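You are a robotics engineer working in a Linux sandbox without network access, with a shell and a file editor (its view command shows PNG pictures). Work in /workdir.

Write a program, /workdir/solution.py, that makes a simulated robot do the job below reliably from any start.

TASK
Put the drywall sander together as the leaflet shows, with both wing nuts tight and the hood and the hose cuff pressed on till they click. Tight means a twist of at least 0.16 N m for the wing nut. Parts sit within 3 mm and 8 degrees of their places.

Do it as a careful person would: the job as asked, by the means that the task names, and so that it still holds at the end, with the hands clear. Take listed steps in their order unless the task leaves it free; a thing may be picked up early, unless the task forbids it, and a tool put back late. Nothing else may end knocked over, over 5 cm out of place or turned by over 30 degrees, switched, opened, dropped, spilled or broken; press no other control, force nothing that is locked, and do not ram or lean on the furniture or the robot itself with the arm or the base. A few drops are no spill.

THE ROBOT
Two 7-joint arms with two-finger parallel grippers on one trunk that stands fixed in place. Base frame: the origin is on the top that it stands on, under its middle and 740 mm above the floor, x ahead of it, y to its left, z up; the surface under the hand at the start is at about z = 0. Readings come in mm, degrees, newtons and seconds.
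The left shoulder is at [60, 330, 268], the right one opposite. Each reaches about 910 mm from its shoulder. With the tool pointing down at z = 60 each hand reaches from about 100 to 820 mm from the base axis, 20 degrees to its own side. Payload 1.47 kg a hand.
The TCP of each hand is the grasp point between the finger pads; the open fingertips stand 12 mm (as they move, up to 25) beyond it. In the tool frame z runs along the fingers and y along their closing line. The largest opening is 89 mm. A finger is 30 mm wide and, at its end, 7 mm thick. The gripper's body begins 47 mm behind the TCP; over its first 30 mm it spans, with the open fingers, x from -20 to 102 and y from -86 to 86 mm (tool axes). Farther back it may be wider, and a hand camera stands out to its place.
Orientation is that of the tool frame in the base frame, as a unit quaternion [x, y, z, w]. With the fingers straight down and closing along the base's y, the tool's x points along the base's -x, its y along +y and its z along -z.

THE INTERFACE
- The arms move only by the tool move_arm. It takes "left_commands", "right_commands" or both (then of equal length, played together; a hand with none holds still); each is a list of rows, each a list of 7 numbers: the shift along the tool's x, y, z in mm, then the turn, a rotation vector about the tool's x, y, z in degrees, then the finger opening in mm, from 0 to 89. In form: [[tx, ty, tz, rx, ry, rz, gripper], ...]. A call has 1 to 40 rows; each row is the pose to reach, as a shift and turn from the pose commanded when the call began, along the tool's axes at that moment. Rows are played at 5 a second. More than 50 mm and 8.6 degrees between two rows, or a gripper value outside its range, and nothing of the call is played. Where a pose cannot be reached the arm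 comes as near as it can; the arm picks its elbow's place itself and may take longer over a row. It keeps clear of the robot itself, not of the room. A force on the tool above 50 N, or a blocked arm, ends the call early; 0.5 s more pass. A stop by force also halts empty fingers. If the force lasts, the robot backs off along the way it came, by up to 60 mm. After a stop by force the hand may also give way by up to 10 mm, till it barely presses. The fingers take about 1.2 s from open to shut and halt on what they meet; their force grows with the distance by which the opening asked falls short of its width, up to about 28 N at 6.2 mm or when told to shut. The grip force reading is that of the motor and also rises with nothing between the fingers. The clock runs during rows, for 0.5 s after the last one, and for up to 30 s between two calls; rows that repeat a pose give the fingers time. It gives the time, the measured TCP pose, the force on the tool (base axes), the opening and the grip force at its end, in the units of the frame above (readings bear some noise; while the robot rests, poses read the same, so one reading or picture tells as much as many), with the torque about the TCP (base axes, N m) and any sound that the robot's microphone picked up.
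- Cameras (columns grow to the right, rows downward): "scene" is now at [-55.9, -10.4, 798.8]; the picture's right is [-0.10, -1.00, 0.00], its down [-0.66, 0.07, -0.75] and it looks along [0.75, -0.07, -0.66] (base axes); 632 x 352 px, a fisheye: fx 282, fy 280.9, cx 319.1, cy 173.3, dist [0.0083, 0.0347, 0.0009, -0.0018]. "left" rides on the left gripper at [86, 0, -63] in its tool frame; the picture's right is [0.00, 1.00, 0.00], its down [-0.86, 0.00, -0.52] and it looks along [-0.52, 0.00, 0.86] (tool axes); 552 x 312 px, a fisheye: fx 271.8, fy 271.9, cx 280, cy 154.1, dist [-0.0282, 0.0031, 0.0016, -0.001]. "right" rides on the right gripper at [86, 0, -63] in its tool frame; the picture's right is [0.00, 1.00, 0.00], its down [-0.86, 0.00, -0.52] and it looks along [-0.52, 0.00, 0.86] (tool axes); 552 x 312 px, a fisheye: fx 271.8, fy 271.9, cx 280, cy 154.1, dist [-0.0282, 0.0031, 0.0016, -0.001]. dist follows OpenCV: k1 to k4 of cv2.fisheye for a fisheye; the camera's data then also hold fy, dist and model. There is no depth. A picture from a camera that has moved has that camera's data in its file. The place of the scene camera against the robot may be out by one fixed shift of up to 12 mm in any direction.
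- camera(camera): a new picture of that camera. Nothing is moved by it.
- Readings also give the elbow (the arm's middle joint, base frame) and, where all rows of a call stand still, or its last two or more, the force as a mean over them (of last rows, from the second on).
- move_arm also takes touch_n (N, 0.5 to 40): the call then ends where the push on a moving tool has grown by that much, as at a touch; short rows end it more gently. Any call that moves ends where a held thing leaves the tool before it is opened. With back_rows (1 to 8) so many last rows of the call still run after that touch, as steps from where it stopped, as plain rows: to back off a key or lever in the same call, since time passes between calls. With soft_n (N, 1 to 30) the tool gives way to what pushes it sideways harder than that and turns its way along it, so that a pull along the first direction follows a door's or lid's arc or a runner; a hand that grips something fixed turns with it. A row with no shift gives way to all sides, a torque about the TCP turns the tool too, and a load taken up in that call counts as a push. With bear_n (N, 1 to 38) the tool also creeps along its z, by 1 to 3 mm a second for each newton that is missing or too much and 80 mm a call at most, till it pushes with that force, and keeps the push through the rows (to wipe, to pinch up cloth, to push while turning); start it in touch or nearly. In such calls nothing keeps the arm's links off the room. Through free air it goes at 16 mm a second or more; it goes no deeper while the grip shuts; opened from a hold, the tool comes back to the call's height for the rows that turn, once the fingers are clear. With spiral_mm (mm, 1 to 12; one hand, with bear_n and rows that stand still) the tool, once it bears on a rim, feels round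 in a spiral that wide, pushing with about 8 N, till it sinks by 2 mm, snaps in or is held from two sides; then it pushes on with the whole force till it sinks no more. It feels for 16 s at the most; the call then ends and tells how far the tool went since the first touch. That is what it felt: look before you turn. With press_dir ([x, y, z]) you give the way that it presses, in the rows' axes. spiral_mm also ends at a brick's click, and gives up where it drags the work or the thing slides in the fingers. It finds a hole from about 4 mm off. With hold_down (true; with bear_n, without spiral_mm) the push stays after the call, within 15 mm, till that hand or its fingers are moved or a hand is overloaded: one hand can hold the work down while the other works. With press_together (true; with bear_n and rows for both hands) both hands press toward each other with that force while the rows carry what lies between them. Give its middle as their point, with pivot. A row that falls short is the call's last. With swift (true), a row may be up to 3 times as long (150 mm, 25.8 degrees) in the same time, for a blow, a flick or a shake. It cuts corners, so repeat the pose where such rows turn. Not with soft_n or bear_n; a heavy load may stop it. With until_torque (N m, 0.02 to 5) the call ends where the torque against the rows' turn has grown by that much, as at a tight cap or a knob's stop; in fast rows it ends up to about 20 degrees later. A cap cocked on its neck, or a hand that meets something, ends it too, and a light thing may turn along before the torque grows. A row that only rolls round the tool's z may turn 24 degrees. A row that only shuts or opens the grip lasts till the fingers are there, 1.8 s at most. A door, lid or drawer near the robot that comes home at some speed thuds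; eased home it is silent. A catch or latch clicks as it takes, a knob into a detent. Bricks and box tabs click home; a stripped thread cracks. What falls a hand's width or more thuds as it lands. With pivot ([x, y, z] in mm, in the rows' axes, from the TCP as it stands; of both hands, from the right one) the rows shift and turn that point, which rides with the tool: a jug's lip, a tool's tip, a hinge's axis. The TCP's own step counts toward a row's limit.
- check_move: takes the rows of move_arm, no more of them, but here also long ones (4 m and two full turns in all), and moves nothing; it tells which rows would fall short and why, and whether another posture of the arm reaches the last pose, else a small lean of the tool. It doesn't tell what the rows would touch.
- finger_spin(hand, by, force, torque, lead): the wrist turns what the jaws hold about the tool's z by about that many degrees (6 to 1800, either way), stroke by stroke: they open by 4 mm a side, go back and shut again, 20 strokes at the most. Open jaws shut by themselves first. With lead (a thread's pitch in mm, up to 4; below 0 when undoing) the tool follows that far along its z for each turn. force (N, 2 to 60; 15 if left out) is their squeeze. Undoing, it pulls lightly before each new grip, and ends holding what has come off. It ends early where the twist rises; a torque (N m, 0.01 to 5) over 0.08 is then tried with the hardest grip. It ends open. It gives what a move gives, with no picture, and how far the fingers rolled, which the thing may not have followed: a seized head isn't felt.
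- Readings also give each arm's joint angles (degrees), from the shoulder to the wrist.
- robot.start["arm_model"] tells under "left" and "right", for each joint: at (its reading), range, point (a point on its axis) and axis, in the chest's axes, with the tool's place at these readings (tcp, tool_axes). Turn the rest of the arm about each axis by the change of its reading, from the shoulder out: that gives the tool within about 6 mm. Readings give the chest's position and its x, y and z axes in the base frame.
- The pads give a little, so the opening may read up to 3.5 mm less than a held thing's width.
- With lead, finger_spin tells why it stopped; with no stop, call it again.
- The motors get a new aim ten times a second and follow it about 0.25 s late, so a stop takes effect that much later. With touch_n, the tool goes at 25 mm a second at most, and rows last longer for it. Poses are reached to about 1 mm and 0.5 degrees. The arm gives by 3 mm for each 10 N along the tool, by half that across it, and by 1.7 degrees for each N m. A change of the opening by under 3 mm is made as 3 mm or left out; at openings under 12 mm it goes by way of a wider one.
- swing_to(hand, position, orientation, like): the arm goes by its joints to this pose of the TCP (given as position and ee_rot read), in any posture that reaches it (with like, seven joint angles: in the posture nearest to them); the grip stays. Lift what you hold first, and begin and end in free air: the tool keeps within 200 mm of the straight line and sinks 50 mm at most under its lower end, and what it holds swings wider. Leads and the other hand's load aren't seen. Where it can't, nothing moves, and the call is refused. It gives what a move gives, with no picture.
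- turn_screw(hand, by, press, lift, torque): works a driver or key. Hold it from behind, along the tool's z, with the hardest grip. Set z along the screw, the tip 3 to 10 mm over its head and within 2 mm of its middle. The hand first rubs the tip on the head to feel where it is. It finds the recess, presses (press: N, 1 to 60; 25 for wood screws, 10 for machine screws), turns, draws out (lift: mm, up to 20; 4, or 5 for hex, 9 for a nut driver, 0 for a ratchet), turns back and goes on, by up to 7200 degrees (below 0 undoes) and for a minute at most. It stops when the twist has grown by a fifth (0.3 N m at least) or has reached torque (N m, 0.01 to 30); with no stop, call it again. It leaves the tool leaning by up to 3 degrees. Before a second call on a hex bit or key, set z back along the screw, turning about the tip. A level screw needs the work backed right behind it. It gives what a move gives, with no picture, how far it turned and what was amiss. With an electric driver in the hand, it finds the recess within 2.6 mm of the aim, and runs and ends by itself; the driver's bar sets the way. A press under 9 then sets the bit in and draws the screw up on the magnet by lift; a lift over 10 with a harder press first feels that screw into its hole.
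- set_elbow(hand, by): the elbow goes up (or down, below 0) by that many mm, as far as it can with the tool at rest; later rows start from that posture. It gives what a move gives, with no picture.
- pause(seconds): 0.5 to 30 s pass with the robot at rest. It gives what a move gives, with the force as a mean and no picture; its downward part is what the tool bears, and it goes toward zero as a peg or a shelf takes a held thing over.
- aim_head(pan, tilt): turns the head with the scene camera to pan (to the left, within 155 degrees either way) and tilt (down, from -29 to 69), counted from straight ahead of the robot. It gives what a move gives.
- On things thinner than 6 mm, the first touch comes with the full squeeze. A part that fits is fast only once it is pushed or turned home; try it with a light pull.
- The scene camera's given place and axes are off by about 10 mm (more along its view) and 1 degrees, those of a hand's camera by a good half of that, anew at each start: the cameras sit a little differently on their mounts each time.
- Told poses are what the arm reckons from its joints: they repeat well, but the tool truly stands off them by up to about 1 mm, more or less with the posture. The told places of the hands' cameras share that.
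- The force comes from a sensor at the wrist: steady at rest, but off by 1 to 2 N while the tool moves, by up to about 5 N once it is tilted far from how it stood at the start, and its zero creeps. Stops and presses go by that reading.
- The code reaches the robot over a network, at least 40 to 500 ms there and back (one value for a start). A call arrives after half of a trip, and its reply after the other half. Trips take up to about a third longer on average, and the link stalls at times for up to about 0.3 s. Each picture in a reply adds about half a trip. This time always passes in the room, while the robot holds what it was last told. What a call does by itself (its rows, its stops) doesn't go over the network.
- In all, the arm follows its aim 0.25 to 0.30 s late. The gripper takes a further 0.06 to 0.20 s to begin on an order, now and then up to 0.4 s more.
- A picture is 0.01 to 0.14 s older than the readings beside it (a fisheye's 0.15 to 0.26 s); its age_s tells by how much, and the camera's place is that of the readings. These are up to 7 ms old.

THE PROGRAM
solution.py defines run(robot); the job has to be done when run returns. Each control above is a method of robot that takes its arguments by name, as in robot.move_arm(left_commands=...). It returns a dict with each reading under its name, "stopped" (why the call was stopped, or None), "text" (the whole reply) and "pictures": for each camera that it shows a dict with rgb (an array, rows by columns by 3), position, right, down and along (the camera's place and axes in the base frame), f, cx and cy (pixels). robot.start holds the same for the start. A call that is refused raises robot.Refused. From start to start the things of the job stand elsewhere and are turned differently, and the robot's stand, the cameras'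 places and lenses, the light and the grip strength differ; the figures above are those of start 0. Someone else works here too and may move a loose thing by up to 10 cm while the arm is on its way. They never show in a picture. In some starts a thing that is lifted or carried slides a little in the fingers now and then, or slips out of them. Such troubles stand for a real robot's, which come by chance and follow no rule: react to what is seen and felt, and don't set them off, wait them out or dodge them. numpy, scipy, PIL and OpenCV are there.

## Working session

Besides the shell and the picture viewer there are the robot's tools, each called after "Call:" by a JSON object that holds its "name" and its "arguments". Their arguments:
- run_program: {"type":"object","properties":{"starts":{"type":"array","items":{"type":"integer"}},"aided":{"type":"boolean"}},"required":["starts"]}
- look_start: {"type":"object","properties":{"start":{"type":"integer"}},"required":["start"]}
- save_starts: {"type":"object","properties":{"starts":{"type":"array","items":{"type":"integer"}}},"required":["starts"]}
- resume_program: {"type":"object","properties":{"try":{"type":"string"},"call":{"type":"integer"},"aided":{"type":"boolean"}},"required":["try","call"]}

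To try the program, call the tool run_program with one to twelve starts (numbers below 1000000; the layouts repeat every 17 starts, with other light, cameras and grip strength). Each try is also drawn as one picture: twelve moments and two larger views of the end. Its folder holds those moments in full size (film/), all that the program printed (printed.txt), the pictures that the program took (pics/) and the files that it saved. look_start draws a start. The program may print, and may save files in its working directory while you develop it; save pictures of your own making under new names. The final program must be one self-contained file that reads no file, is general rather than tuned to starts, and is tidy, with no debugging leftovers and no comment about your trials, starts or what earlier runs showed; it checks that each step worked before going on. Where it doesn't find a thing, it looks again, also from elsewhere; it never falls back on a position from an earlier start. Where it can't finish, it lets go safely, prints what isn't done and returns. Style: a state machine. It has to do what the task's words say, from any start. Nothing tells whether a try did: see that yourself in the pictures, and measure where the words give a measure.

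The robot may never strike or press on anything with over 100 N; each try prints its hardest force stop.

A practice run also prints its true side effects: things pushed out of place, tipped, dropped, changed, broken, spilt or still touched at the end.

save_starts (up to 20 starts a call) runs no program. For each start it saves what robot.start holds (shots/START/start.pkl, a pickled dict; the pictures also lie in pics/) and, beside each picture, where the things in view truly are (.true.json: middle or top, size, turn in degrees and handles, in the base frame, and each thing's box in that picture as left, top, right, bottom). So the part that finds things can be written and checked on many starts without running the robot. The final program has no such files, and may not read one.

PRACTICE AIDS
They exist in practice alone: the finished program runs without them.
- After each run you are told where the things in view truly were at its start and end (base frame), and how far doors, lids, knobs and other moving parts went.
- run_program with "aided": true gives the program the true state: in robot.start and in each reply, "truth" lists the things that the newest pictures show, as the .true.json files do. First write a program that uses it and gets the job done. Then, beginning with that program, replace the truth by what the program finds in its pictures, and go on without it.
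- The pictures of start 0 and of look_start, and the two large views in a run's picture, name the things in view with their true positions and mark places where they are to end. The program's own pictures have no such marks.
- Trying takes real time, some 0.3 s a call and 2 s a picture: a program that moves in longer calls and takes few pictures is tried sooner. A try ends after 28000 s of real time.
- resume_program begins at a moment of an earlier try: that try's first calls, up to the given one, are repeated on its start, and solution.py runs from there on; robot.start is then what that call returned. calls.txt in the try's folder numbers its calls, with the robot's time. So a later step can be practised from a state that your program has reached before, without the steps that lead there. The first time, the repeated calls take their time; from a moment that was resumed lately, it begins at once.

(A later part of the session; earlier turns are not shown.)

```bash
cd /workdir && ls && wc -l src/*.py && cat src/10_geometry.py src/20_parts.py
```

```text
dev
pics
runs
shots
solution.py
src
start0
   173 src/10_geometry.py
   153 src/20_parts.py
   458 src/25_vision.py
   456 src/30_arms.py
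   305 src/40_grasps.py
   202 src/50_eyes.py
   235 src/60_hands.py
   179 src/70_job.py
  2161 total
"""Assembles the drywall sander as its leaflet shows.

Order of work: clamp bars, wing nuts, dust grid, hood, suction ring, hose cuff.
Parts are found by fitting their outlines to the hand cameras' pictures, stood
upright where they lie on their side, and fitted by feel. Lengths are in mm,
angles in degrees, and a pose is a 4 x 4 matrix in the base frame.
"""
import collections
import contextlib
import enum
import itertools

import cv2
import numpy as np
from scipy.optimize import least_squares, minimize
from scipy.spatial.transform import Rotation

UP = np.array([0.0, 0.0, 1.0])


class Setback(Exception):
    """A step did not work out; the state machine looks again and retries."""


class Blocked(Setback):
    """An arm found no way to a pose."""


# ---------------------------------------------------------------- geometry

def pose(turn=None, at=(0, 0, 0)):
    out = np.eye(4)
    if turn is not None:
        out[:3, :3] = turn
    out[:3, 3] = at
    return out


def shift(x=0.0, y=0.0, z=0.0):
    return pose(None, (x, y, z))


def spin(x=0.0, y=0.0, z=0.0):
    return pose(Rotation.from_rotvec([x, y, z], degrees=True).as_matrix())


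def inverse(T):
    return pose(T[:3, :3].T, -T[:3, :3].T @ T[:3, 3])


def apply(T, points):
    """Points given in a pose's frame (or in each of many), in the base frame."""
    points = np.asarray(points, float)
    if T.ndim == 2:
        return points @ T[:3, :3].T + T[:3, 3]
    return points @ np.swapaxes(T[..., :3, :3], -1, -2) + T[..., None, :3, 3]


def turn_vector(T):
    return Rotation.from_matrix(T[..., :3, :3]).as_rotvec(degrees=True)


def gap(A, B):
    """Distance and angle between two poses."""
    step = inverse(A) @ B
    return np.linalg.norm(step[:3, 3]), np.linalg.norm(turn_vector(step))


def angle_between(a, b):
    cosine = np.dot(a, b) / np.linalg.norm(a) / np.linalg.norm(b)
    return np.degrees(np.arccos(np.clip(cosine, -1, 1)))


def heading(vector):
    return np.degrees(np.arctan2(vector[1], vector[0]))


def wrap(angle, period=360.0):
    return (angle + period / 2) % period - period / 2


def lean_of(axis):
    """The turn vector that takes the vertical to this axis."""
    across = np.cross(UP, axis)
    size = np.linalg.norm(across)
    return across / size * angle_between(UP, axis) if size > 1e-9 else np.zeros(3)


def about(point, turn):
    return shift(*point) @ turn @ shift(*-np.asarray(point, float))


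FINGERS_DOWN = spin(y=180)


def tool_pose(at, yaw, pitch=0.0):
    """Fingers down, the camera looking towards yaw; a pitch below 0 lifts the camera."""
    return shift(*at) @ spin(z=yaw) @ spin(y=-pitch) @ FINGERS_DOWN


def tool_angles(T):
    """A tool's orientation as its lean off the vertical and the yaw that is left."""
    lean = lean_of(-T[:3, 2])
    return lean, heading(-(spin(*-lean) @ T)[:3, 0])


def tool_line(A, B, extra_yaw=0.0, step=40.0, turn=8.0):
    """Evenly spaced tool poses from A (left out) to B."""
    (lean_a, yaw_a), (lean_b, yaw_b) = tool_angles(A), tool_angles(B)
    yaw = wrap(yaw_b - yaw_a) + extra_yaw
    sweep = np.hypot(yaw, np.linalg.norm(lean_b - lean_a))
    count = int(np.ceil(max(np.linalg.norm(B[:3, 3] - A[:3, 3]) / step, sweep / turn, 1)))
    while True:
        part = np.linspace(0, 1, count + 1)[:, None]
        turns = (Rotation.from_rotvec(lean_a + part * (lean_b - lean_a), degrees=True)
                 * Rotation.from_rotvec((yaw_a + part * yaw) * UP, degrees=True))
        if np.degrees((turns[:-1].inv() * turns[1:]).magnitude().max()) <= turn + 0.01:
            break
        count += 1
    line = np.tile(np.eye(4), (count + 1, 1, 1))
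    line[:, :3, :3] = turns.as_matrix() @ FINGERS_DOWN[:3, :3]
    line[:, :3, 3] = A[:3, 3] + part * (B[:3, 3] - A[:3, 3])
    return list(line[1:])


def raised(T, height):
    return shift(z=max(height - T[2, 3], 0)) @ T


def polyline(start, corners):
    return [T for A, B in zip([start, *corners], corners) if not np.allclose(A, B) for T in tool_line(A, B)]


class Solid:
    """A convex piece: its corners, and the box or upright cylinder round them, with its edges rounded off."""

    def __init__(self, corners, cylinder=False, rounding=0.0):
        self.corners = np.array(corners, float)
        low, high = self.corners.min(0), self.corners.max(0)
        self.middle, self.half = (low + high) / 2, (high - low) / 2
        self.cylinder, self.rounding = cylinder, rounding

    def distance(self, points):
        offset = np.abs(points - self.middle)
        if self.cylinder:
            radial = np.hypot(offset[..., 0], offset[..., 1]) - self.half[0]
            beyond = np.stack([radial, offset[..., 2] - self.half[2]], -1)
        else:
            beyond = offset - self.half + self.rounding
        return np.linalg.norm(np.maximum(beyond, 0), axis=-1) + np.minimum(beyond.max(-1), 0) - self.rounding


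def box(x, y, z):
    return Solid(list(itertools.product(x, y, z)))


def rounded_box(x, y, z, radius):
    cores = np.array(list(itertools.product(*[(low + radius, high - radius) for low, high in (x, y, z)])))
    ways = np.array([way for way in itertools.product((-1, 0, 1), repeat=3) if any(way)])
    ways = radius * ways / np.linalg.norm(ways, axis=1, keepdims=True)
    return Solid((cores[:, None] + ways).reshape(-1, 3), rounding=radius)


def drum(profile, x=0.0):
    """A round piece from (height, radius) pairs."""
    angles = np.linspace(0, 2 * np.pi, 24, endpoint=False)
    return Solid([(x + r * np.cos(a), r * np.sin(a), z) for z, r in profile for a in angles], cylinder=True)


def both(size):
    return (-size, size)


# ---------------------------------------------------------------- the parts

PLATE_TOP = 14.0
STUD_X, STUD_TOP, PORT_X = 120.0, 34.0, 60.0
PLATE_HOLES = np.array([(x, y, PLATE_TOP) for x in range(-60, 61, 30) for y in both(12)], float)
HALF_TURN, FULL_TURN = range(0, 180, 10), range(0, 360, 12)
BOARD_HALF, BOARD_FLOOR, BOARD_RIM, RIM_WIDTH = (125.0, 120.0), 6.0, 12.0, 5.0


class Shape:
    """A rigid thing as convex solids; upright, its origin lies in the middle of its foot."""

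    def __init__(self, name, solids, mask=None, rests=()):
        self.name, self.solids, self.mask, self.rests = name, solids, mask, rests
        self.corners = np.vstack([solid.corners for solid in solids])
        self.middle = (self.corners.min(0) + self.corners.max(0)) / 2
        self.half = self.corners.max(0) - self.middle
        self.radius = np.linalg.norm(self.corners - self.middle, axis=1).max()
        spread = [solid.middle + solid.half * np.array(cell) * ((0.8, 0.8, 1) if solid.cylinder else 1)
                  for solid in solids for cell in itertools.product((-1, 0, 1), repeat=3)]
        self.balls = np.c_[np.array(spread), np.ones(len(spread))]

    def distance(self, points):
        return np.min([solid.distance(points) for solid in self.solids], 0)

    def resting(self, turn, at, ground):
        """The pose in which the shape, turned so, lies on the ground with its middle over a point."""
        middle = apply(turn, self.middle)
        return shift(at[0] - middle[0], at[1] - middle[1], ground - apply(turn, self.corners)[:, 2].min()) @ turn


def wing(side):
    outline = ((6, 2.5), (16.5, 8.5), (19, 16), (17, 21), (11.5, 21), (6, 12))
    return Solid([(x, side * y, z) for x in both(1.5) for y, z in outline])


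PLATE = Shape("plate", [box(both(140), both(45), (0, PLATE_TOP)),
                        box(both(82), both(28), (PLATE_TOP, 22))]
              + [drum(((PLATE_TOP, 3), (STUD_TOP, 3)), x=x) for x in both(STUD_X)],
              "untanned", [(spin(), HALF_TURN)])
BAR = Shape("clamp bar", [box(both(13), both(43), (0, 10))], "hood",
            [(spin(), HALF_TURN), (spin(y=90), HALF_TURN)])
NUT = Shape("wing nut", [drum(((0, 7.5), (12, 7.4))), wing(1), wing(-1)], "grey",
            [(spin(), HALF_TURN)] + [(spin(y=90) @ spin(z=roll), FULL_TURN) for roll in (-19, 0, 19)])
GRID = Shape("dust grid", [box(both(77), both(23), (0, 6)), box(both(24), both(4), (6, 21))], "slats",
             [(spin(), HALF_TURN)])
HOOD = Shape("hood", [box(both(84.7), both(30.8), (0, 27)), drum(((27, 16), (74, 15.5)), x=PORT_X),
                      box((-80, -64), both(10), (27, 61)), box((10, 26), both(10), (27, 61)),
                      rounded_box((-82, 28), both(14), (60, 80), 6)], "hood",
             [(spin(x=roll), FULL_TURN) for roll in (0, 108, -108)])
RING = Shape("suction ring", [drum(((0, 21.5), (18, 21.5)))], "red",
             [(spin(), [0]), (spin(y=90), HALF_TURN)])
CUFF = Shape("hose cuff", [drum(((0, 20), (27.5, 20))), drum(((27.5, 18), (60, 17.8)))], "black",
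             [(spin(), [0]), (spin(y=180), [0]), (spin(y=94), FULL_TURN)])
PARTS = (HOOD, CUFF, BAR, BAR, RING, GRID, NUT, NUT)
BOARD = Shape("board", [box(both(BOARD_HALF[0]), both(BOARD_HALF[1]), (0, BOARD_FLOOR))])
RIM = Shape("rim", [box((x, x - np.sign(x) * RIM_WIDTH), both(BOARD_HALF[1]), (0, BOARD_RIM)) for x in both(BOARD_HALF[0])]
            + [box(both(BOARD_HALF[0]), (y, y - np.sign(y) * RIM_WIDTH), (0, BOARD_RIM)) for y in both(BOARD_HALF[1])])
LEAFLET_LEAN = 27.0
LEAFLET = Shape("leaflet", [box((0, 140), both(212), (-70, 300))])
ARM_BASE = Shape("arm base", [drum(((0, 64), (14, 64))), drum(((0, 48), (200, 48))),
                              box((-120, 0), both(30), (0, 60))])
OVERHEAD = Shape("space of the panel lift", [box((495, 1500), (0, 1200), (525, 1200))])
COLUMN = Shape("column", [drum(((0, 60), (150, 60))), drum(((150, 45), (900, 45)), x=-15)])


class Thing:
    """A shape at a place (None while it is unknown); a fitted part has its seat in the plate's frame too."""

    def __init__(self, shape, place=None):
        self.shape, self.place, self.seat = shape, place, None

    @property
    def middle(self):
        return apply(self.place, self.shape.middle)

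    def distance(self, balls):
        """Least distance of each set of balls from this thing, up to 40."""
        centres, radii = apply(inverse(self.place), balls[..., :3].reshape(-1, 3)), balls[..., 3].ravel()
        near = (np.abs(centres - self.shape.middle) - self.shape.half).max(1) - radii < 40
        distance = np.full(len(radii), 40.0)
        distance[near] = self.shape.distance(centres[near]) - radii[near]
        return distance.reshape(balls.shape[:-1]).min(-1)


class Room:
    """What stands on the table, for keeping clear of it."""

    def __init__(self, shoulders):
        self.things = [Thing(COLUMN, shift()), Thing(OVERHEAD, shift())]
        self.things += [Thing(ARM_BASE, shift(*at[:2])) for at in shoulders]
        self.plate = Thing(PLATE)
        self.things += [self.plate, *map(Thing, PARTS)]

    def all(self, shape):
        return [thing for thing in self.things if thing.shape is shape]

    def loose(self):
        return [thing for thing in self.things if thing.shape in PARTS and thing.seat is None]

    def fitted(self):
        return [thing for thing in self.things if thing.seat is not None]

    def seats(self, shape):
        """The poses in the plate's frame that the next part of this shape may take."""
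        if shape in (RING, CUFF):
            port = self.all(HOOD)[0].seat @ shift(PORT_X, 0, 27 if shape is RING else 47)
            return [port @ spin(z=yaw) for yaw in range(0, 360, 15)]
        if shape in (GRID, HOOD):
            return [shift(z=PLATE_TOP) @ spin(z=yaw) for yaw in (0, 180)]
        taken = [np.sign(part.seat[0, 3]) for part in self.fitted() if part.shape is shape]
        height, yaws = (PLATE_TOP, (0, 180)) if shape is BAR else (PLATE_TOP + 10, range(0, 360, 20))
        return [shift(x, 0, height) @ spin(z=yaw) for x in both(STUD_X) if np.sign(x) not in taken for yaw in yaws]

    def move_plate(self, place):
        self.plate.place = place
        for part in self.fitted():
            part.place = place @ part.seat

    def grounded(self, shape, place):
        """A pose set down on the table or board, if it is that near to it."""
        corners = apply(place, shape.corners)
        height = (corners[:, 2] - self.ground(corners)).min()
        return shift(z=-height) @ place if -4 < height < 2 else place

    def ground(self, points):
        """Height of the table or board under points."""
        points = np.asarray(points, float)
        height = np.zeros(points.shape[:-1])
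        for board in self.all(BOARD):
            inside = np.all(np.abs(apply(inverse(board.place), points)[..., :2]) < BOARD_HALF, -1)
            height = np.where(inside, BOARD_FLOOR, height)
        return height

    def headroom(self, balls):
        """Least height of each set of balls (sets x balls x 4) over the table and the boards."""
        return (balls[..., 2] - balls[..., 3] - self.ground(balls[..., :3])).min(-1)

    def elbowroom(self, balls, without=()):
        """Least distance of each set of balls from the things, up to 40."""
        least = np.full(len(balls), 40.0)
        for thing in self.things:
            if thing.place is not None and thing.shape is not BOARD and thing not in without:
                least = np.minimum(least, thing.distance(balls))
        return least

    def space_round(self, part):
        return self.elbowroom(np.r_[part.middle, 30][None, None], [part])[0]

    def clearance(self, balls, without=()):
        return np.minimum(self.headroom(balls), self.elbowroom(balls, without))
```

```bash
cd /workdir && cat src/30_arms.py
```

```text
# ---------------------------------------------------------------- the arms

PAD_HALF_WIDTH = 15.0
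WIDE_OPEN = 89.0
HOVER = 45.0
TRAVEL_HEIGHT = 160.0
JOINT_RESERVE = (0, 0, 0, 0, 0, 0, 12)
PARKED = np.array([-65.0, -10, 0, 115, 0, 75, 0])
CAMERA_ON_TOOL = pose(np.array([[0, 1, 0], [-0.857, 0, -0.515], [-0.515, 0, 0.857]]).T, (86, 0, -63))


def tip_length(opening):
    """How far the fingertips stand beyond the TCP; their links swing on an arc."""
    return np.sqrt(55.0 ** 2 - (35.5 - (WIDE_OPEN - opening) / 2) ** 2) - 30.0


def finger_solids(opening):
    tip, inner = tip_length(opening), opening / 2
    solids = []
    for side in (-1, 1):
        solids.append(box(both(PAD_HALF_WIDTH), side * np.array([inner, inner + 7]), (tip - 38, tip)))
        solids.append(box(both(10), side * np.array([inner + 7, inner + 14]), (tip - 55, tip - 11)))
        solids.append(box(both(13), side * np.array([inner + 2, inner + 24]), (tip - 70, tip - 38)))
    return solids


def finger_balls(opening):
    """The fingers as balls (x, y, z, radius) in the tool frame."""
    tip, inner = tip_length(opening), opening / 2
    balls = []
    for side in (-1, 1):
        pad = itertools.product(np.linspace(-14, 14, 8), (1, 6), (1, 5, 10, 18, 27, 36))
        balls += [(x, side * (inner + y), tip - z, 1) for x, y, z in pad]
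        back = itertools.product((-6, 0, 6), (15, 24, 33, 42))
        balls += [(x, side * (inner + 10), tip - z, 4.5) for x, z in back]
        balls += [(0, side * (inner + y), tip - z, 14) for y, z in ((10, 48), (22, 58))]
        balls += [(0, side * (56 + inner / 3), -z, 14) for z in (48, 66)]
    return np.array(balls, float)


def finger_ends(opening):
    """The corners of the fingertips, as balls of no size."""
    across = [side * (opening / 2 + out) for side in both(1) for out in (0, 7)]
    return np.array(list(itertools.product(both(PAD_HALF_WIDTH), across, [tip_length(opening)], [0])))


HAND_BALLS = np.array(
    [(0, y, -z, r) for y in (-32, 0, 32) for z, r in ((68, 24), (92, 28))]
    + [(0, y, -z, 35) for y in both(15) for z in (115, 140)]
    + [(0, 0, -z, 41) for z in (170, 200, 230, 255)]
    + [(86, y, -z, 19) for y in both(8) for z in (66, 80)]
    + [(62, 0, -92, 12), (42, 0, -104, 12)]
    + [(-38, y, -z, 22) for y in both(12) for z in (96, 112)], float)


POSTURE_SEEDS = ([(swivel, 0, 60) for swivel in (0, 40, -40, 80, -80)] + [(0, twist, 60) for twist in both(80)]
                 + [(0, twist, -40) for twist in both(60)])


class Chain:
    """Kinematics of one arm, for many postures at once."""

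    def __init__(self, model, chest):
        self.rest = np.array(model["at"], float)
        self.low, self.high = np.array(model["range"], float).T + np.outer((1, -1), JOINT_RESERVE)
        self.points = apply(chest, model["point"])
        axes = np.array(model["axis"]) @ chest[:3, :3].T
        self.axes = axes / np.linalg.norm(axes, axis=1, keepdims=True)
        self.cross = np.array([np.cross(np.eye(3), axis) for axis in self.axes])
        turn = Rotation.from_matrix(np.array(model["tool_axes"]).T).as_matrix()
        self.tool = chest @ pose(turn, model["tcp"])
        self.shoulder = self.points[0]

    def forward(self, joints):
        """Tool poses, and a point on each joint's axis with its direction."""
        angles = np.radians(joints - self.rest)[..., None, None]
        turns = np.eye(3) + np.sin(angles) * self.cross + (1 - np.cos(angles)) * (self.cross @ self.cross)
        steps = np.tile(np.eye(4), (len(joints), 7, 1, 1))
        steps[..., :3, :3] = turns
        steps[..., :3, 3] = self.points - (turns @ self.points[..., None])[..., 0]
        for i in range(1, 7):
            steps[:, i] = steps[:, i - 1] @ steps[:, i]
        points = (steps[..., :3, :3] @ self.points[..., None])[..., 0] + steps[..., :3, 3]
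        axes = (steps[..., :3, :3] @ self.axes[..., None])[..., 0]
        return steps[:, 6] @ self.tool, points, axes

    def jacobian(self, tool, points, axes):
        lever = (tool[:, None, :3, 3] - points) / 1000
        return np.concatenate([np.cross(axes, lever), axes], -1).transpose(0, 2, 1)

    def step(self, joints, goals, damping=1e-6):
        """The least change of the joints towards the goals, as the arm itself makes it."""
        tool, points, axes = self.forward(joints)
        turn = Rotation.from_matrix(goals[..., :3, :3] @ tool[:, :3, :3].transpose(0, 2, 1))
        error = np.hstack([(goals[..., :3, 3] - tool[:, :3, 3]) / 1000, turn.as_rotvec()])
        J = self.jacobian(tool, points, axes)
        weights = np.linalg.solve(J @ J.transpose(0, 2, 1) + damping * np.eye(6), error[..., None])
        change = np.degrees(J.transpose(0, 2, 1) @ weights)[..., 0]
        change *= 25 / np.maximum(np.abs(change).max(1, keepdims=True), 25)
        return joints + change, np.linalg.norm(error, axis=1)

    def follow(self, joints, path):
        """Postures along a tool path (steps x starts x 7), NaN from where it is lost."""
        postures, lost = [], np.zeros(len(joints), bool)
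        for goal in path:
            before = joints
            for _ in range(4):
                joints, error = self.step(joints, goal)
            lost |= (error > 1e-3) | (np.abs(joints - before).max(1) > 24)
            postures.append(np.where(lost[:, None], np.nan, joints))
        return np.array(postures)

    def solve(self, goals):
        """Several postures for each tool pose (goals x tries x 7), NaN where none was found."""
        signs = np.sign(self.forward(np.array([[0, 0, 0, 180.0, 0, 0, 0]]))[2][0, :, 2])
        seeds = []
        for goal in goals:
            bearing = heading(goal[:3, 3] - 240 * goal[:3, 2] - self.shoulder)
            seeds += [[signs[0] * (bearing - swivel), -10, signs[2] * swivel, 130, twist, wrist, 0]
                      for swivel, twist, wrist in POSTURE_SEEDS]
        joints = np.array(seeds, float)
        goals = np.repeat(goals, len(joints) // len(goals), 0)
        left = self.forward(joints)[0][:, :3, :3].transpose(0, 2, 1) @ goals[:, :3, :3]
        roll = np.arctan2(left[:, 1, 0] - left[:, 0, 1], left[:, 0, 0] + left[:, 1, 1])
        joints[:, 6] = np.degrees(roll) * np.sign(self.axes[6] @ self.tool[:3, 2])
        for damping in np.geomspace(1e-2, 1e-5, 24):
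            joints, error = self.step(joints, goals, damping)
            joints[:, 6] = wrap(joints[:, 6])
            joints[:, :6] = np.clip(joints[:, :6], self.low[:6] + 9, self.high[:6] - 9)
        joints[error > 1e-3] = np.nan
        return joints.reshape(-1, len(POSTURE_SEEDS), 7)

    def balls(self, points, axes):
        """Upper arm and forearm as balls (postures x balls x 4)."""
        shoulder, top, elbow, wrist = points[:, 1], points[:, 2], points[:, 3], points[:, 4]
        bend = wrist + axes[:, 4] * np.sum((elbow - wrist) * axes[:, 4], -1, keepdims=True)
        beside = -np.sign(self.shoulder[1]) * axes
        balls = [(shoulder + t * (top - shoulder) + out * beside[:, 1], r)
                 for t, out, r in ((0, 20, 80), (0.3, 25, 72), (0.6, 0, 55), (0.85, 0, 55))]
        balls += [(elbow + out * beside[:, 3], 58) for out in both(35)]
        balls += [(bend + t * (wrist - bend) + out * beside[:, 3], r)
                  for t, out, r in ((0.15, -25, 64), (0.35, 0, 50), (0.55, 0, 48))]
        balls += [(bend + t * (wrist - bend) + out * beside[:, 5], r)
                  for t, out, r in ((0.76, -25, 54), (1, -35, 50), (1, 30, 50))]
        return np.stack([np.c_[centre, np.full(len(centre), r)] for centre, r in balls], 1)


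def ball_gap(a, b):
    """Least distance between two sets of balls, for each posture."""
    apart = np.linalg.norm(a[:, :, None, :3] - b[:, None, :, :3], axis=-1)
    return (apart - a[:, :, None, 3] - b[:, None, :, 3]).min((1, 2))


def placed_balls(poses, balls):
    centres = apply(np.asarray(poses), balls[:, :3])
    return np.concatenate([centres, np.broadcast_to(balls[:, 3:], centres.shape[:-1] + (1,))], -1)


class Arm:
    """One arm: its readings, its moves, and the planning of its ways."""

    def __init__(self, cell, name):
        self.cell, self.name = cell, name
        start = cell.reading
        chest = pose(np.array(start["chest axes"]).T, start["chest position"])
        self.chain = Chain(start["arm_model"][name], chest)
        self.commanded = self.tool
        self.opening = WIDE_OPEN if self.width > WIDE_OPEN - 2 else self.width
        self.mount = np.eye(4)
        self.calibrated = False
        self.load = None
        self.side = np.sign(self.chain.shoulder[1])

    def read(self, key):
        return np.array(self.cell.reading[f"{self.name}_{key}"], float)

    @property
    def tool(self):
        return pose(Rotation.from_quat(self.read("ee_rot")).as_matrix(), self.read("position"))

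    @property
    def width(self):
        return float(self.read("grip_width"))

    @property
    def joints(self):
        return self.read("joint angles")

    @property
    def other(self):
        return next(arm for arm in self.cell.arms if arm is not self)

    def rows(self, path):
        """Tool poses as rows, their turn vectors running on past a half turn."""
        back, rows, turn = inverse(self.commanded), [], np.zeros(3)
        for step in (back @ goal for goal in path):
            short = turn_vector(step)
            long = short - 360 * short / max(np.linalg.norm(short), 1e-9)
            turn = min(short, long, key=lambda way: np.linalg.norm(way - turn))
            rows.append([*map(float, step[:3, 3]), *map(float, turn), float(self.opening)])
        return rows

    def play(self, path, pressing=False, **options):
        """Plays tool poses as rows, in as few calls as will do; tells why it stopped, if it did.

        The arm's small standing error is taken up as it goes, unless it is meant to give under a push.
        """
        path = list(path)
        while path:
            rows = list(itertools.takewhile(lambda row: np.linalg.norm(row[3:6]) < 200, self.rows(path[:40])))
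            reply = self.cell.call("move_arm", **{f"{self.name}_commands": rows}, **options)
            goal, path = path[len(rows) - 1], path[len(rows):]
            distance, angle = gap(goal, self.tool)
            if pressing and not reply["stopped"]:
                self.commanded = goal
            elif reply["stopped"] or distance > 2.5 or angle > 1.5:
                self.commanded = self.tool
            else:
                drift = inverse(goal) @ self.tool
                self.commanded = goal @ shift(*0.3 * drift[:3, 3]) @ spin(*0.3 * turn_vector(drift))
            if reply["stopped"]:
                return reply["stopped"]
        return None

    def move(self, goal, step=40.0, rest=0, **options):
        return self.play(tool_line(self.commanded, goal, step=step) + [goal] * rest, **options)

    def feel(self, goal, force, slow=12.0):
        """Moves straight to a pose, the last stretch slowly, till it touches; tells whether it did."""
        way = goal[:3, 3] - self.commanded[:3, 3]
        length = max(np.linalg.norm(way), 1e-6)
        slow = min(slow, length)
        marks = np.r_[np.linspace(length, slow, int(np.ceil((length - slow) / 8)) + 1)[1:],
                      np.linspace(slow, 0, min(int(slow / (1.2 if force < 20 else 0.6)), 28) + 2)[1:], 0]
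        if self.play([shift(*-way * mark / length) @ goal for mark in marks], pressing=True, touch_n=force):
            return True
        short = (goal - self.tool)[:3, 3] @ way / length
        if short > 1.5:
            self.play([shift(*-way * short / length) @ goal], pressing=True)
        return short > 1.5

    def grip(self, opening):
        opening = float(np.clip(opening, 0, WIDE_OPEN))
        if opening != self.opening:
            self.opening = opening
            self.play([self.commanded])
        return self.width

    def picture(self):
        return Picture(self.cell.call("camera", camera=self.name)["pictures"][self.name], self)

    def body(self, joints):
        """The whole arm as balls."""
        tool, points, axes = self.chain.forward(joints[None])
        fingers = np.array([(0, y, -10, 36) for y in both(28)], float)
        hand = placed_balls(tool, np.vstack([HAND_BALLS, fingers]))
        return np.concatenate([self.chain.balls(points, axes), hand], 1)

    def ease(self, postures, shared=True, agile=True):
        """How much room each posture has, to limits, to the robot and to the room; above 0 will do.

        shared: the other arm counts where it stands, not where it parks.
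        """
        shape = postures.shape[:-1]
        postures = postures.reshape(-1, 7)
        ease = np.full(len(postures), -1e3)
        found = ~np.isnan(postures[:, 0])
        if found.any():
            joints = postures[found]
            tool, points, axes = self.chain.forward(joints)
            links, hand = self.chain.balls(points, axes), placed_balls(tool, HAND_BALLS)
            outer = np.concatenate([links[:, -3:], hand], 1)
            margins = [np.minimum(joints - self.chain.low, self.chain.high - joints).min(1) - 4,
                       ball_gap(outer, links[:, :4]) - 5,
                       self.cell.room.clearance(links[:, 2:]) - 12]
            if agile:
                agility = np.linalg.svd(self.chain.jacobian(tool, points, axes), compute_uv=False)[:, -1]
                margins.append((agility - 0.035) * 500)
            neighbour = self.other.body(self.other.joints if shared else PARKED)
            margins.append(ball_gap(np.concatenate([links, hand], 1), neighbour) - 15)
            ease[found] = np.min(margins, 0)
        return ease.reshape(shape)

    def comfort(self, postures, shared=True):
        """Above 0 for a posture that will do: 1 where it is roomy and plain, less where cramped or twisted."""
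        ease = self.ease(postures, shared)
        twist = np.nan_to_num(np.abs(postures[..., [2, 4]]).sum(-1))
        return np.clip(ease / 25, 0, 1) / (1 + (twist / 150) ** 2)

    def reaches(self, goals, shared=False):
        """The comfort of the best posture for each tool pose."""
        return self.comfort(self.chain.solve(np.array(goals)), shared).max(1) if len(goals) else np.zeros(0)

    def room_for_hand(self, tools, opening=None):
        """Clearance of the hand and what it holds at each of these poses."""
        balls = [HAND_BALLS, finger_balls(self.opening if opening is None else opening)[::3]]
        if self.load:
            balls.append(placed_balls(self.load.in_hand, self.load.part.shape.balls))
        return self.cell.room.clearance(placed_balls(tools, np.vstack(balls)))

    def upright(self, T, scatter=0.0):
        """A fingers-down pose near T, at a handy distance from the shoulder."""
        x, y, yaw = scatter * self.cell.dice.normal(size=3)
        out = np.array([max(T[0, 3] + x, 280), T[1, 3] + y]) - self.chain.shoulder[:2]
        at = self.chain.shoulder[:2] + out * np.clip(np.linalg.norm(out), 300, 600) / np.linalg.norm(out)
        return tool_pose((*at, max(T[2, 3], TRAVEL_HEIGHT)), tool_angles(T)[1] + yaw)

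    def routes(self, goal):
        """Tool paths to the goal: plain ones first, then detours by way of upright poses."""
        start = self.commanded
        ways = [(height, None) for height in (0, TRAVEL_HEIGHT)] + [(TRAVEL_HEIGHT, 0), (260, None), (260, 0)]
        for height, scatter in ways + [(TRAVEL_HEIGHT, 40), (260, 40)] * 2:
            out, back = [start, raised(start, height)], [raised(goal, height), goal]
            if scatter is not None:
                out.append(self.upright(out[-1], scatter))
                back.insert(0, self.upright(back[0], scatter))
            yaw = wrap(tool_angles(back[0])[1] - tool_angles(out[-1])[1])
            for winding in (0, -360 * np.sign(yaw)):
                yield polyline(start, out[1:]) + tool_line(out[-1], back[0], winding) + polyline(back[0], back[1:])

    def postures(self, goal, then=(), shared=True):
        """Plainly reached postures at a pose from which the poses `then` can follow, the best first."""
        postures = self.chain.solve(goal[None])[0]
        postures = postures[self.ease(postures, shared) > 0]
        if not len(postures):
            return postures, np.zeros(0)
        above = raised(goal, TRAVEL_HEIGHT)
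        way_out = self.chain.follow(postures, [goal] + polyline(goal, [above, self.upright(above)]))
        way_out[..., 6] = np.clip(way_out[..., 6], -150, 150)
        plain = (self.ease(way_out, shared).min(0) > 0) & (np.abs(way_out[-1, :, 4]) < 75) & (way_out[-1, :, 5] > 0)
        comfort = plain * self.comfort(self.chain.follow(postures, [goal] + polyline(goal, then)), shared).min(0)
        best = [i for i in np.argsort(-comfort) if comfort[i] > 0]
        return postures[best], comfort[best]

    def can_descend(self, goal):
        return self.postures(shift(z=HOVER) @ goal, [goal], shared=False)[1].max(initial=0) > 0.08

    def travel(self, goal, then=(), rest=0):
        """Goes to a pose in free air, in a posture from which the poses `then` can follow."""
        onward = polyline(goal, then)
        ends, comfort = self.postures(goal, then)
        if not len(ends):
            raise Blocked(f"the {self.name} arm has no posture for that pose")
        for _ in range(3):
            slack = min(0.0, self.ease(self.joints[None])[0] - 3)
            for path in filter(self.is_clear, self.routes(goal)):
                if self.runs_well(path, onward, 0.5 * comfort[0], slack):
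                    return self.finish(path, rest)
                index, hops = self.junction(path, ends[comfort > 0.6 * comfort[0]], slack)
                if hops and self.allows(path[:index + 1]):
                    self.finish(path[:index + 1])
                    self.swivel(hops)
                    if self.runs_well(path[index:], onward, 0.25 * comfort[0], slack):
                        return self.finish(path[index:], rest)
                    break
            else:
                break
        raise Blocked(f"no clear way for the {self.name} arm")

    def is_clear(self, path):
        """Whether hand and load have room along a path: as much as at its ends, and more between them."""
        tools = np.array([self.commanded, *path])
        room = self.room_for_hand(tools)
        away = np.linalg.norm(tools[:, None, :3, 3] - tools[[0, -1], :3, 3], axis=-1)
        return np.all(room > np.minimum((np.minimum(room[[0, -1]], 20) - 3 + 0.2 * away).min(1), 30))

    def runs_well(self, path, onward, comfort, slack):
        along = self.chain.follow(self.joints[None], path + onward)[:, 0]
        return (self.comfort(along[len(path) - 1:]).min() > comfort and self.ease(along).min() > slack
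                and self.allows(path + onward))

    def junction(self, path, ends, slack):
        """Where on a path the elbow can swing over into a posture that arrives well, and the postures between."""
        out = self.chain.follow(self.joints[None], path)
        back = self.chain.follow(ends, path[::-1])[::-1]
        usable = ((np.minimum.accumulate(self.ease(out)) > slack) & (self.room_for_hand(np.array(path)) > 30)[:, None]
                  & (np.minimum.accumulate(self.ease(back)[::-1])[::-1] > 0))
        change = np.where(usable, np.abs(out - back).max(-1), np.inf)
        index, end = np.unravel_index(change.argmin(), change.shape)
        if not 5 < change[index, end] < 150:
            return 0, []
        between = np.linspace(out[index, 0], back[index, end], 3 * int(change[index, end] / 30 + 1) + 1)
        for _ in range(6):
            between, error = self.chain.step(between, path[index])
        smooth = error.max() < 1e-3 and np.abs(np.diff(between, axis=0)).max() < 20
        return index, list(between[3::3]) if smooth and self.ease(between, agile=False).min() > slack else []

    def swivel(self, postures):
        """Swings the arm through postures that leave the tool where it is."""
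        tool = self.commanded
        for joints in postures:
            try:
                reply = self.cell.call(
                    "swing_to", hand=self.name, position=tool[:3, 3].tolist(), like=joints.tolist(),
                    orientation=Rotation.from_matrix(tool[:3, :3]).as_quat().tolist())
            except self.cell.robot.Refused:
                return
            self.commanded = self.tool
            if reply["stopped"]:
                raise Setback(f"the {self.name} arm was stopped: {reply['stopped']}")

    def finish(self, path, rest=0):
        stopped = self.play(path + path[-1:] * rest)
        if stopped or gap(self.tool, path[-1])[0] > 6:
            raise Setback(f"the {self.name} arm did not arrive: {stopped or 'it fell short'}")

    def allows(self, path):
        """Asks the robot whether the arm can follow this path from where it stands."""
        picks = np.unique(np.linspace(0, len(path) - 1, 40).round().astype(int))
        reply = self.cell.robot.check_move(**{f"{self.name}_commands": self.rows([path[i] for i in picks])})
        return "fall short" not in reply["text"]

    def travel_to_any(self, goals, rest=0):
        """Goes to the first of these poses that can be reached."""
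        goals = [T for T, room in zip(goals, self.room_for_hand(np.array(goals))) if room > 15]
        tries = 0
        for batch in range(0, len(goals), 8):
            for goal, comfort in zip(goals[batch:], self.reaches(goals[batch:batch + 8], shared=True)):
                if comfort > 0.2 and tries < 5:
                    tries += 1
                    with contextlib.suppress(Blocked):
                        return self.travel(goal, rest=rest)
        raise Blocked(f"the {self.name} arm reaches none of the poses asked")

    def draw_back(self):
        """Takes a hand that has little room straight towards its shoulder."""
        if self.room_for_hand(self.commanded[None])[0] < 20:
            inward = (self.chain.shoulder - self.commanded[:3, 3]) * (1, 1, 0)
            self.move(shift(*100 * inward / np.linalg.norm(inward)) @ self.commanded)

    def park(self):
        """Turns the arm away to its own side."""
        postures = np.array([np.r_[PARKED[:6], np.clip(self.joints[6], -limit, limit)] for limit in (120, 60, 0)])
        goals = self.chain.forward(postures)[0]
        if gap(self.tool, goals[0])[0] > 40:
            self.travel_to_any(list(goals))


class Cell:
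    """The robot, its last readings, and what is known of the room."""

    def __init__(self, robot):
        self.robot, self.reading = robot, dict(robot.start)
        self.dice = np.random.default_rng(0)
        self.arms = [Arm(self, "left"), Arm(self, "right")]
        self.room = Room([arm.chain.shoulder for arm in self.arms])
        self.clicks = 0

    def call(self, name, **arguments):
        reply = getattr(self.robot, name)(**arguments)
        self.reading.update(reply)
        self.clicks += sum(line.startswith("heard") and ("snap" in line or "click" in line)
                           for line in reply["text"].splitlines())
        return reply
```

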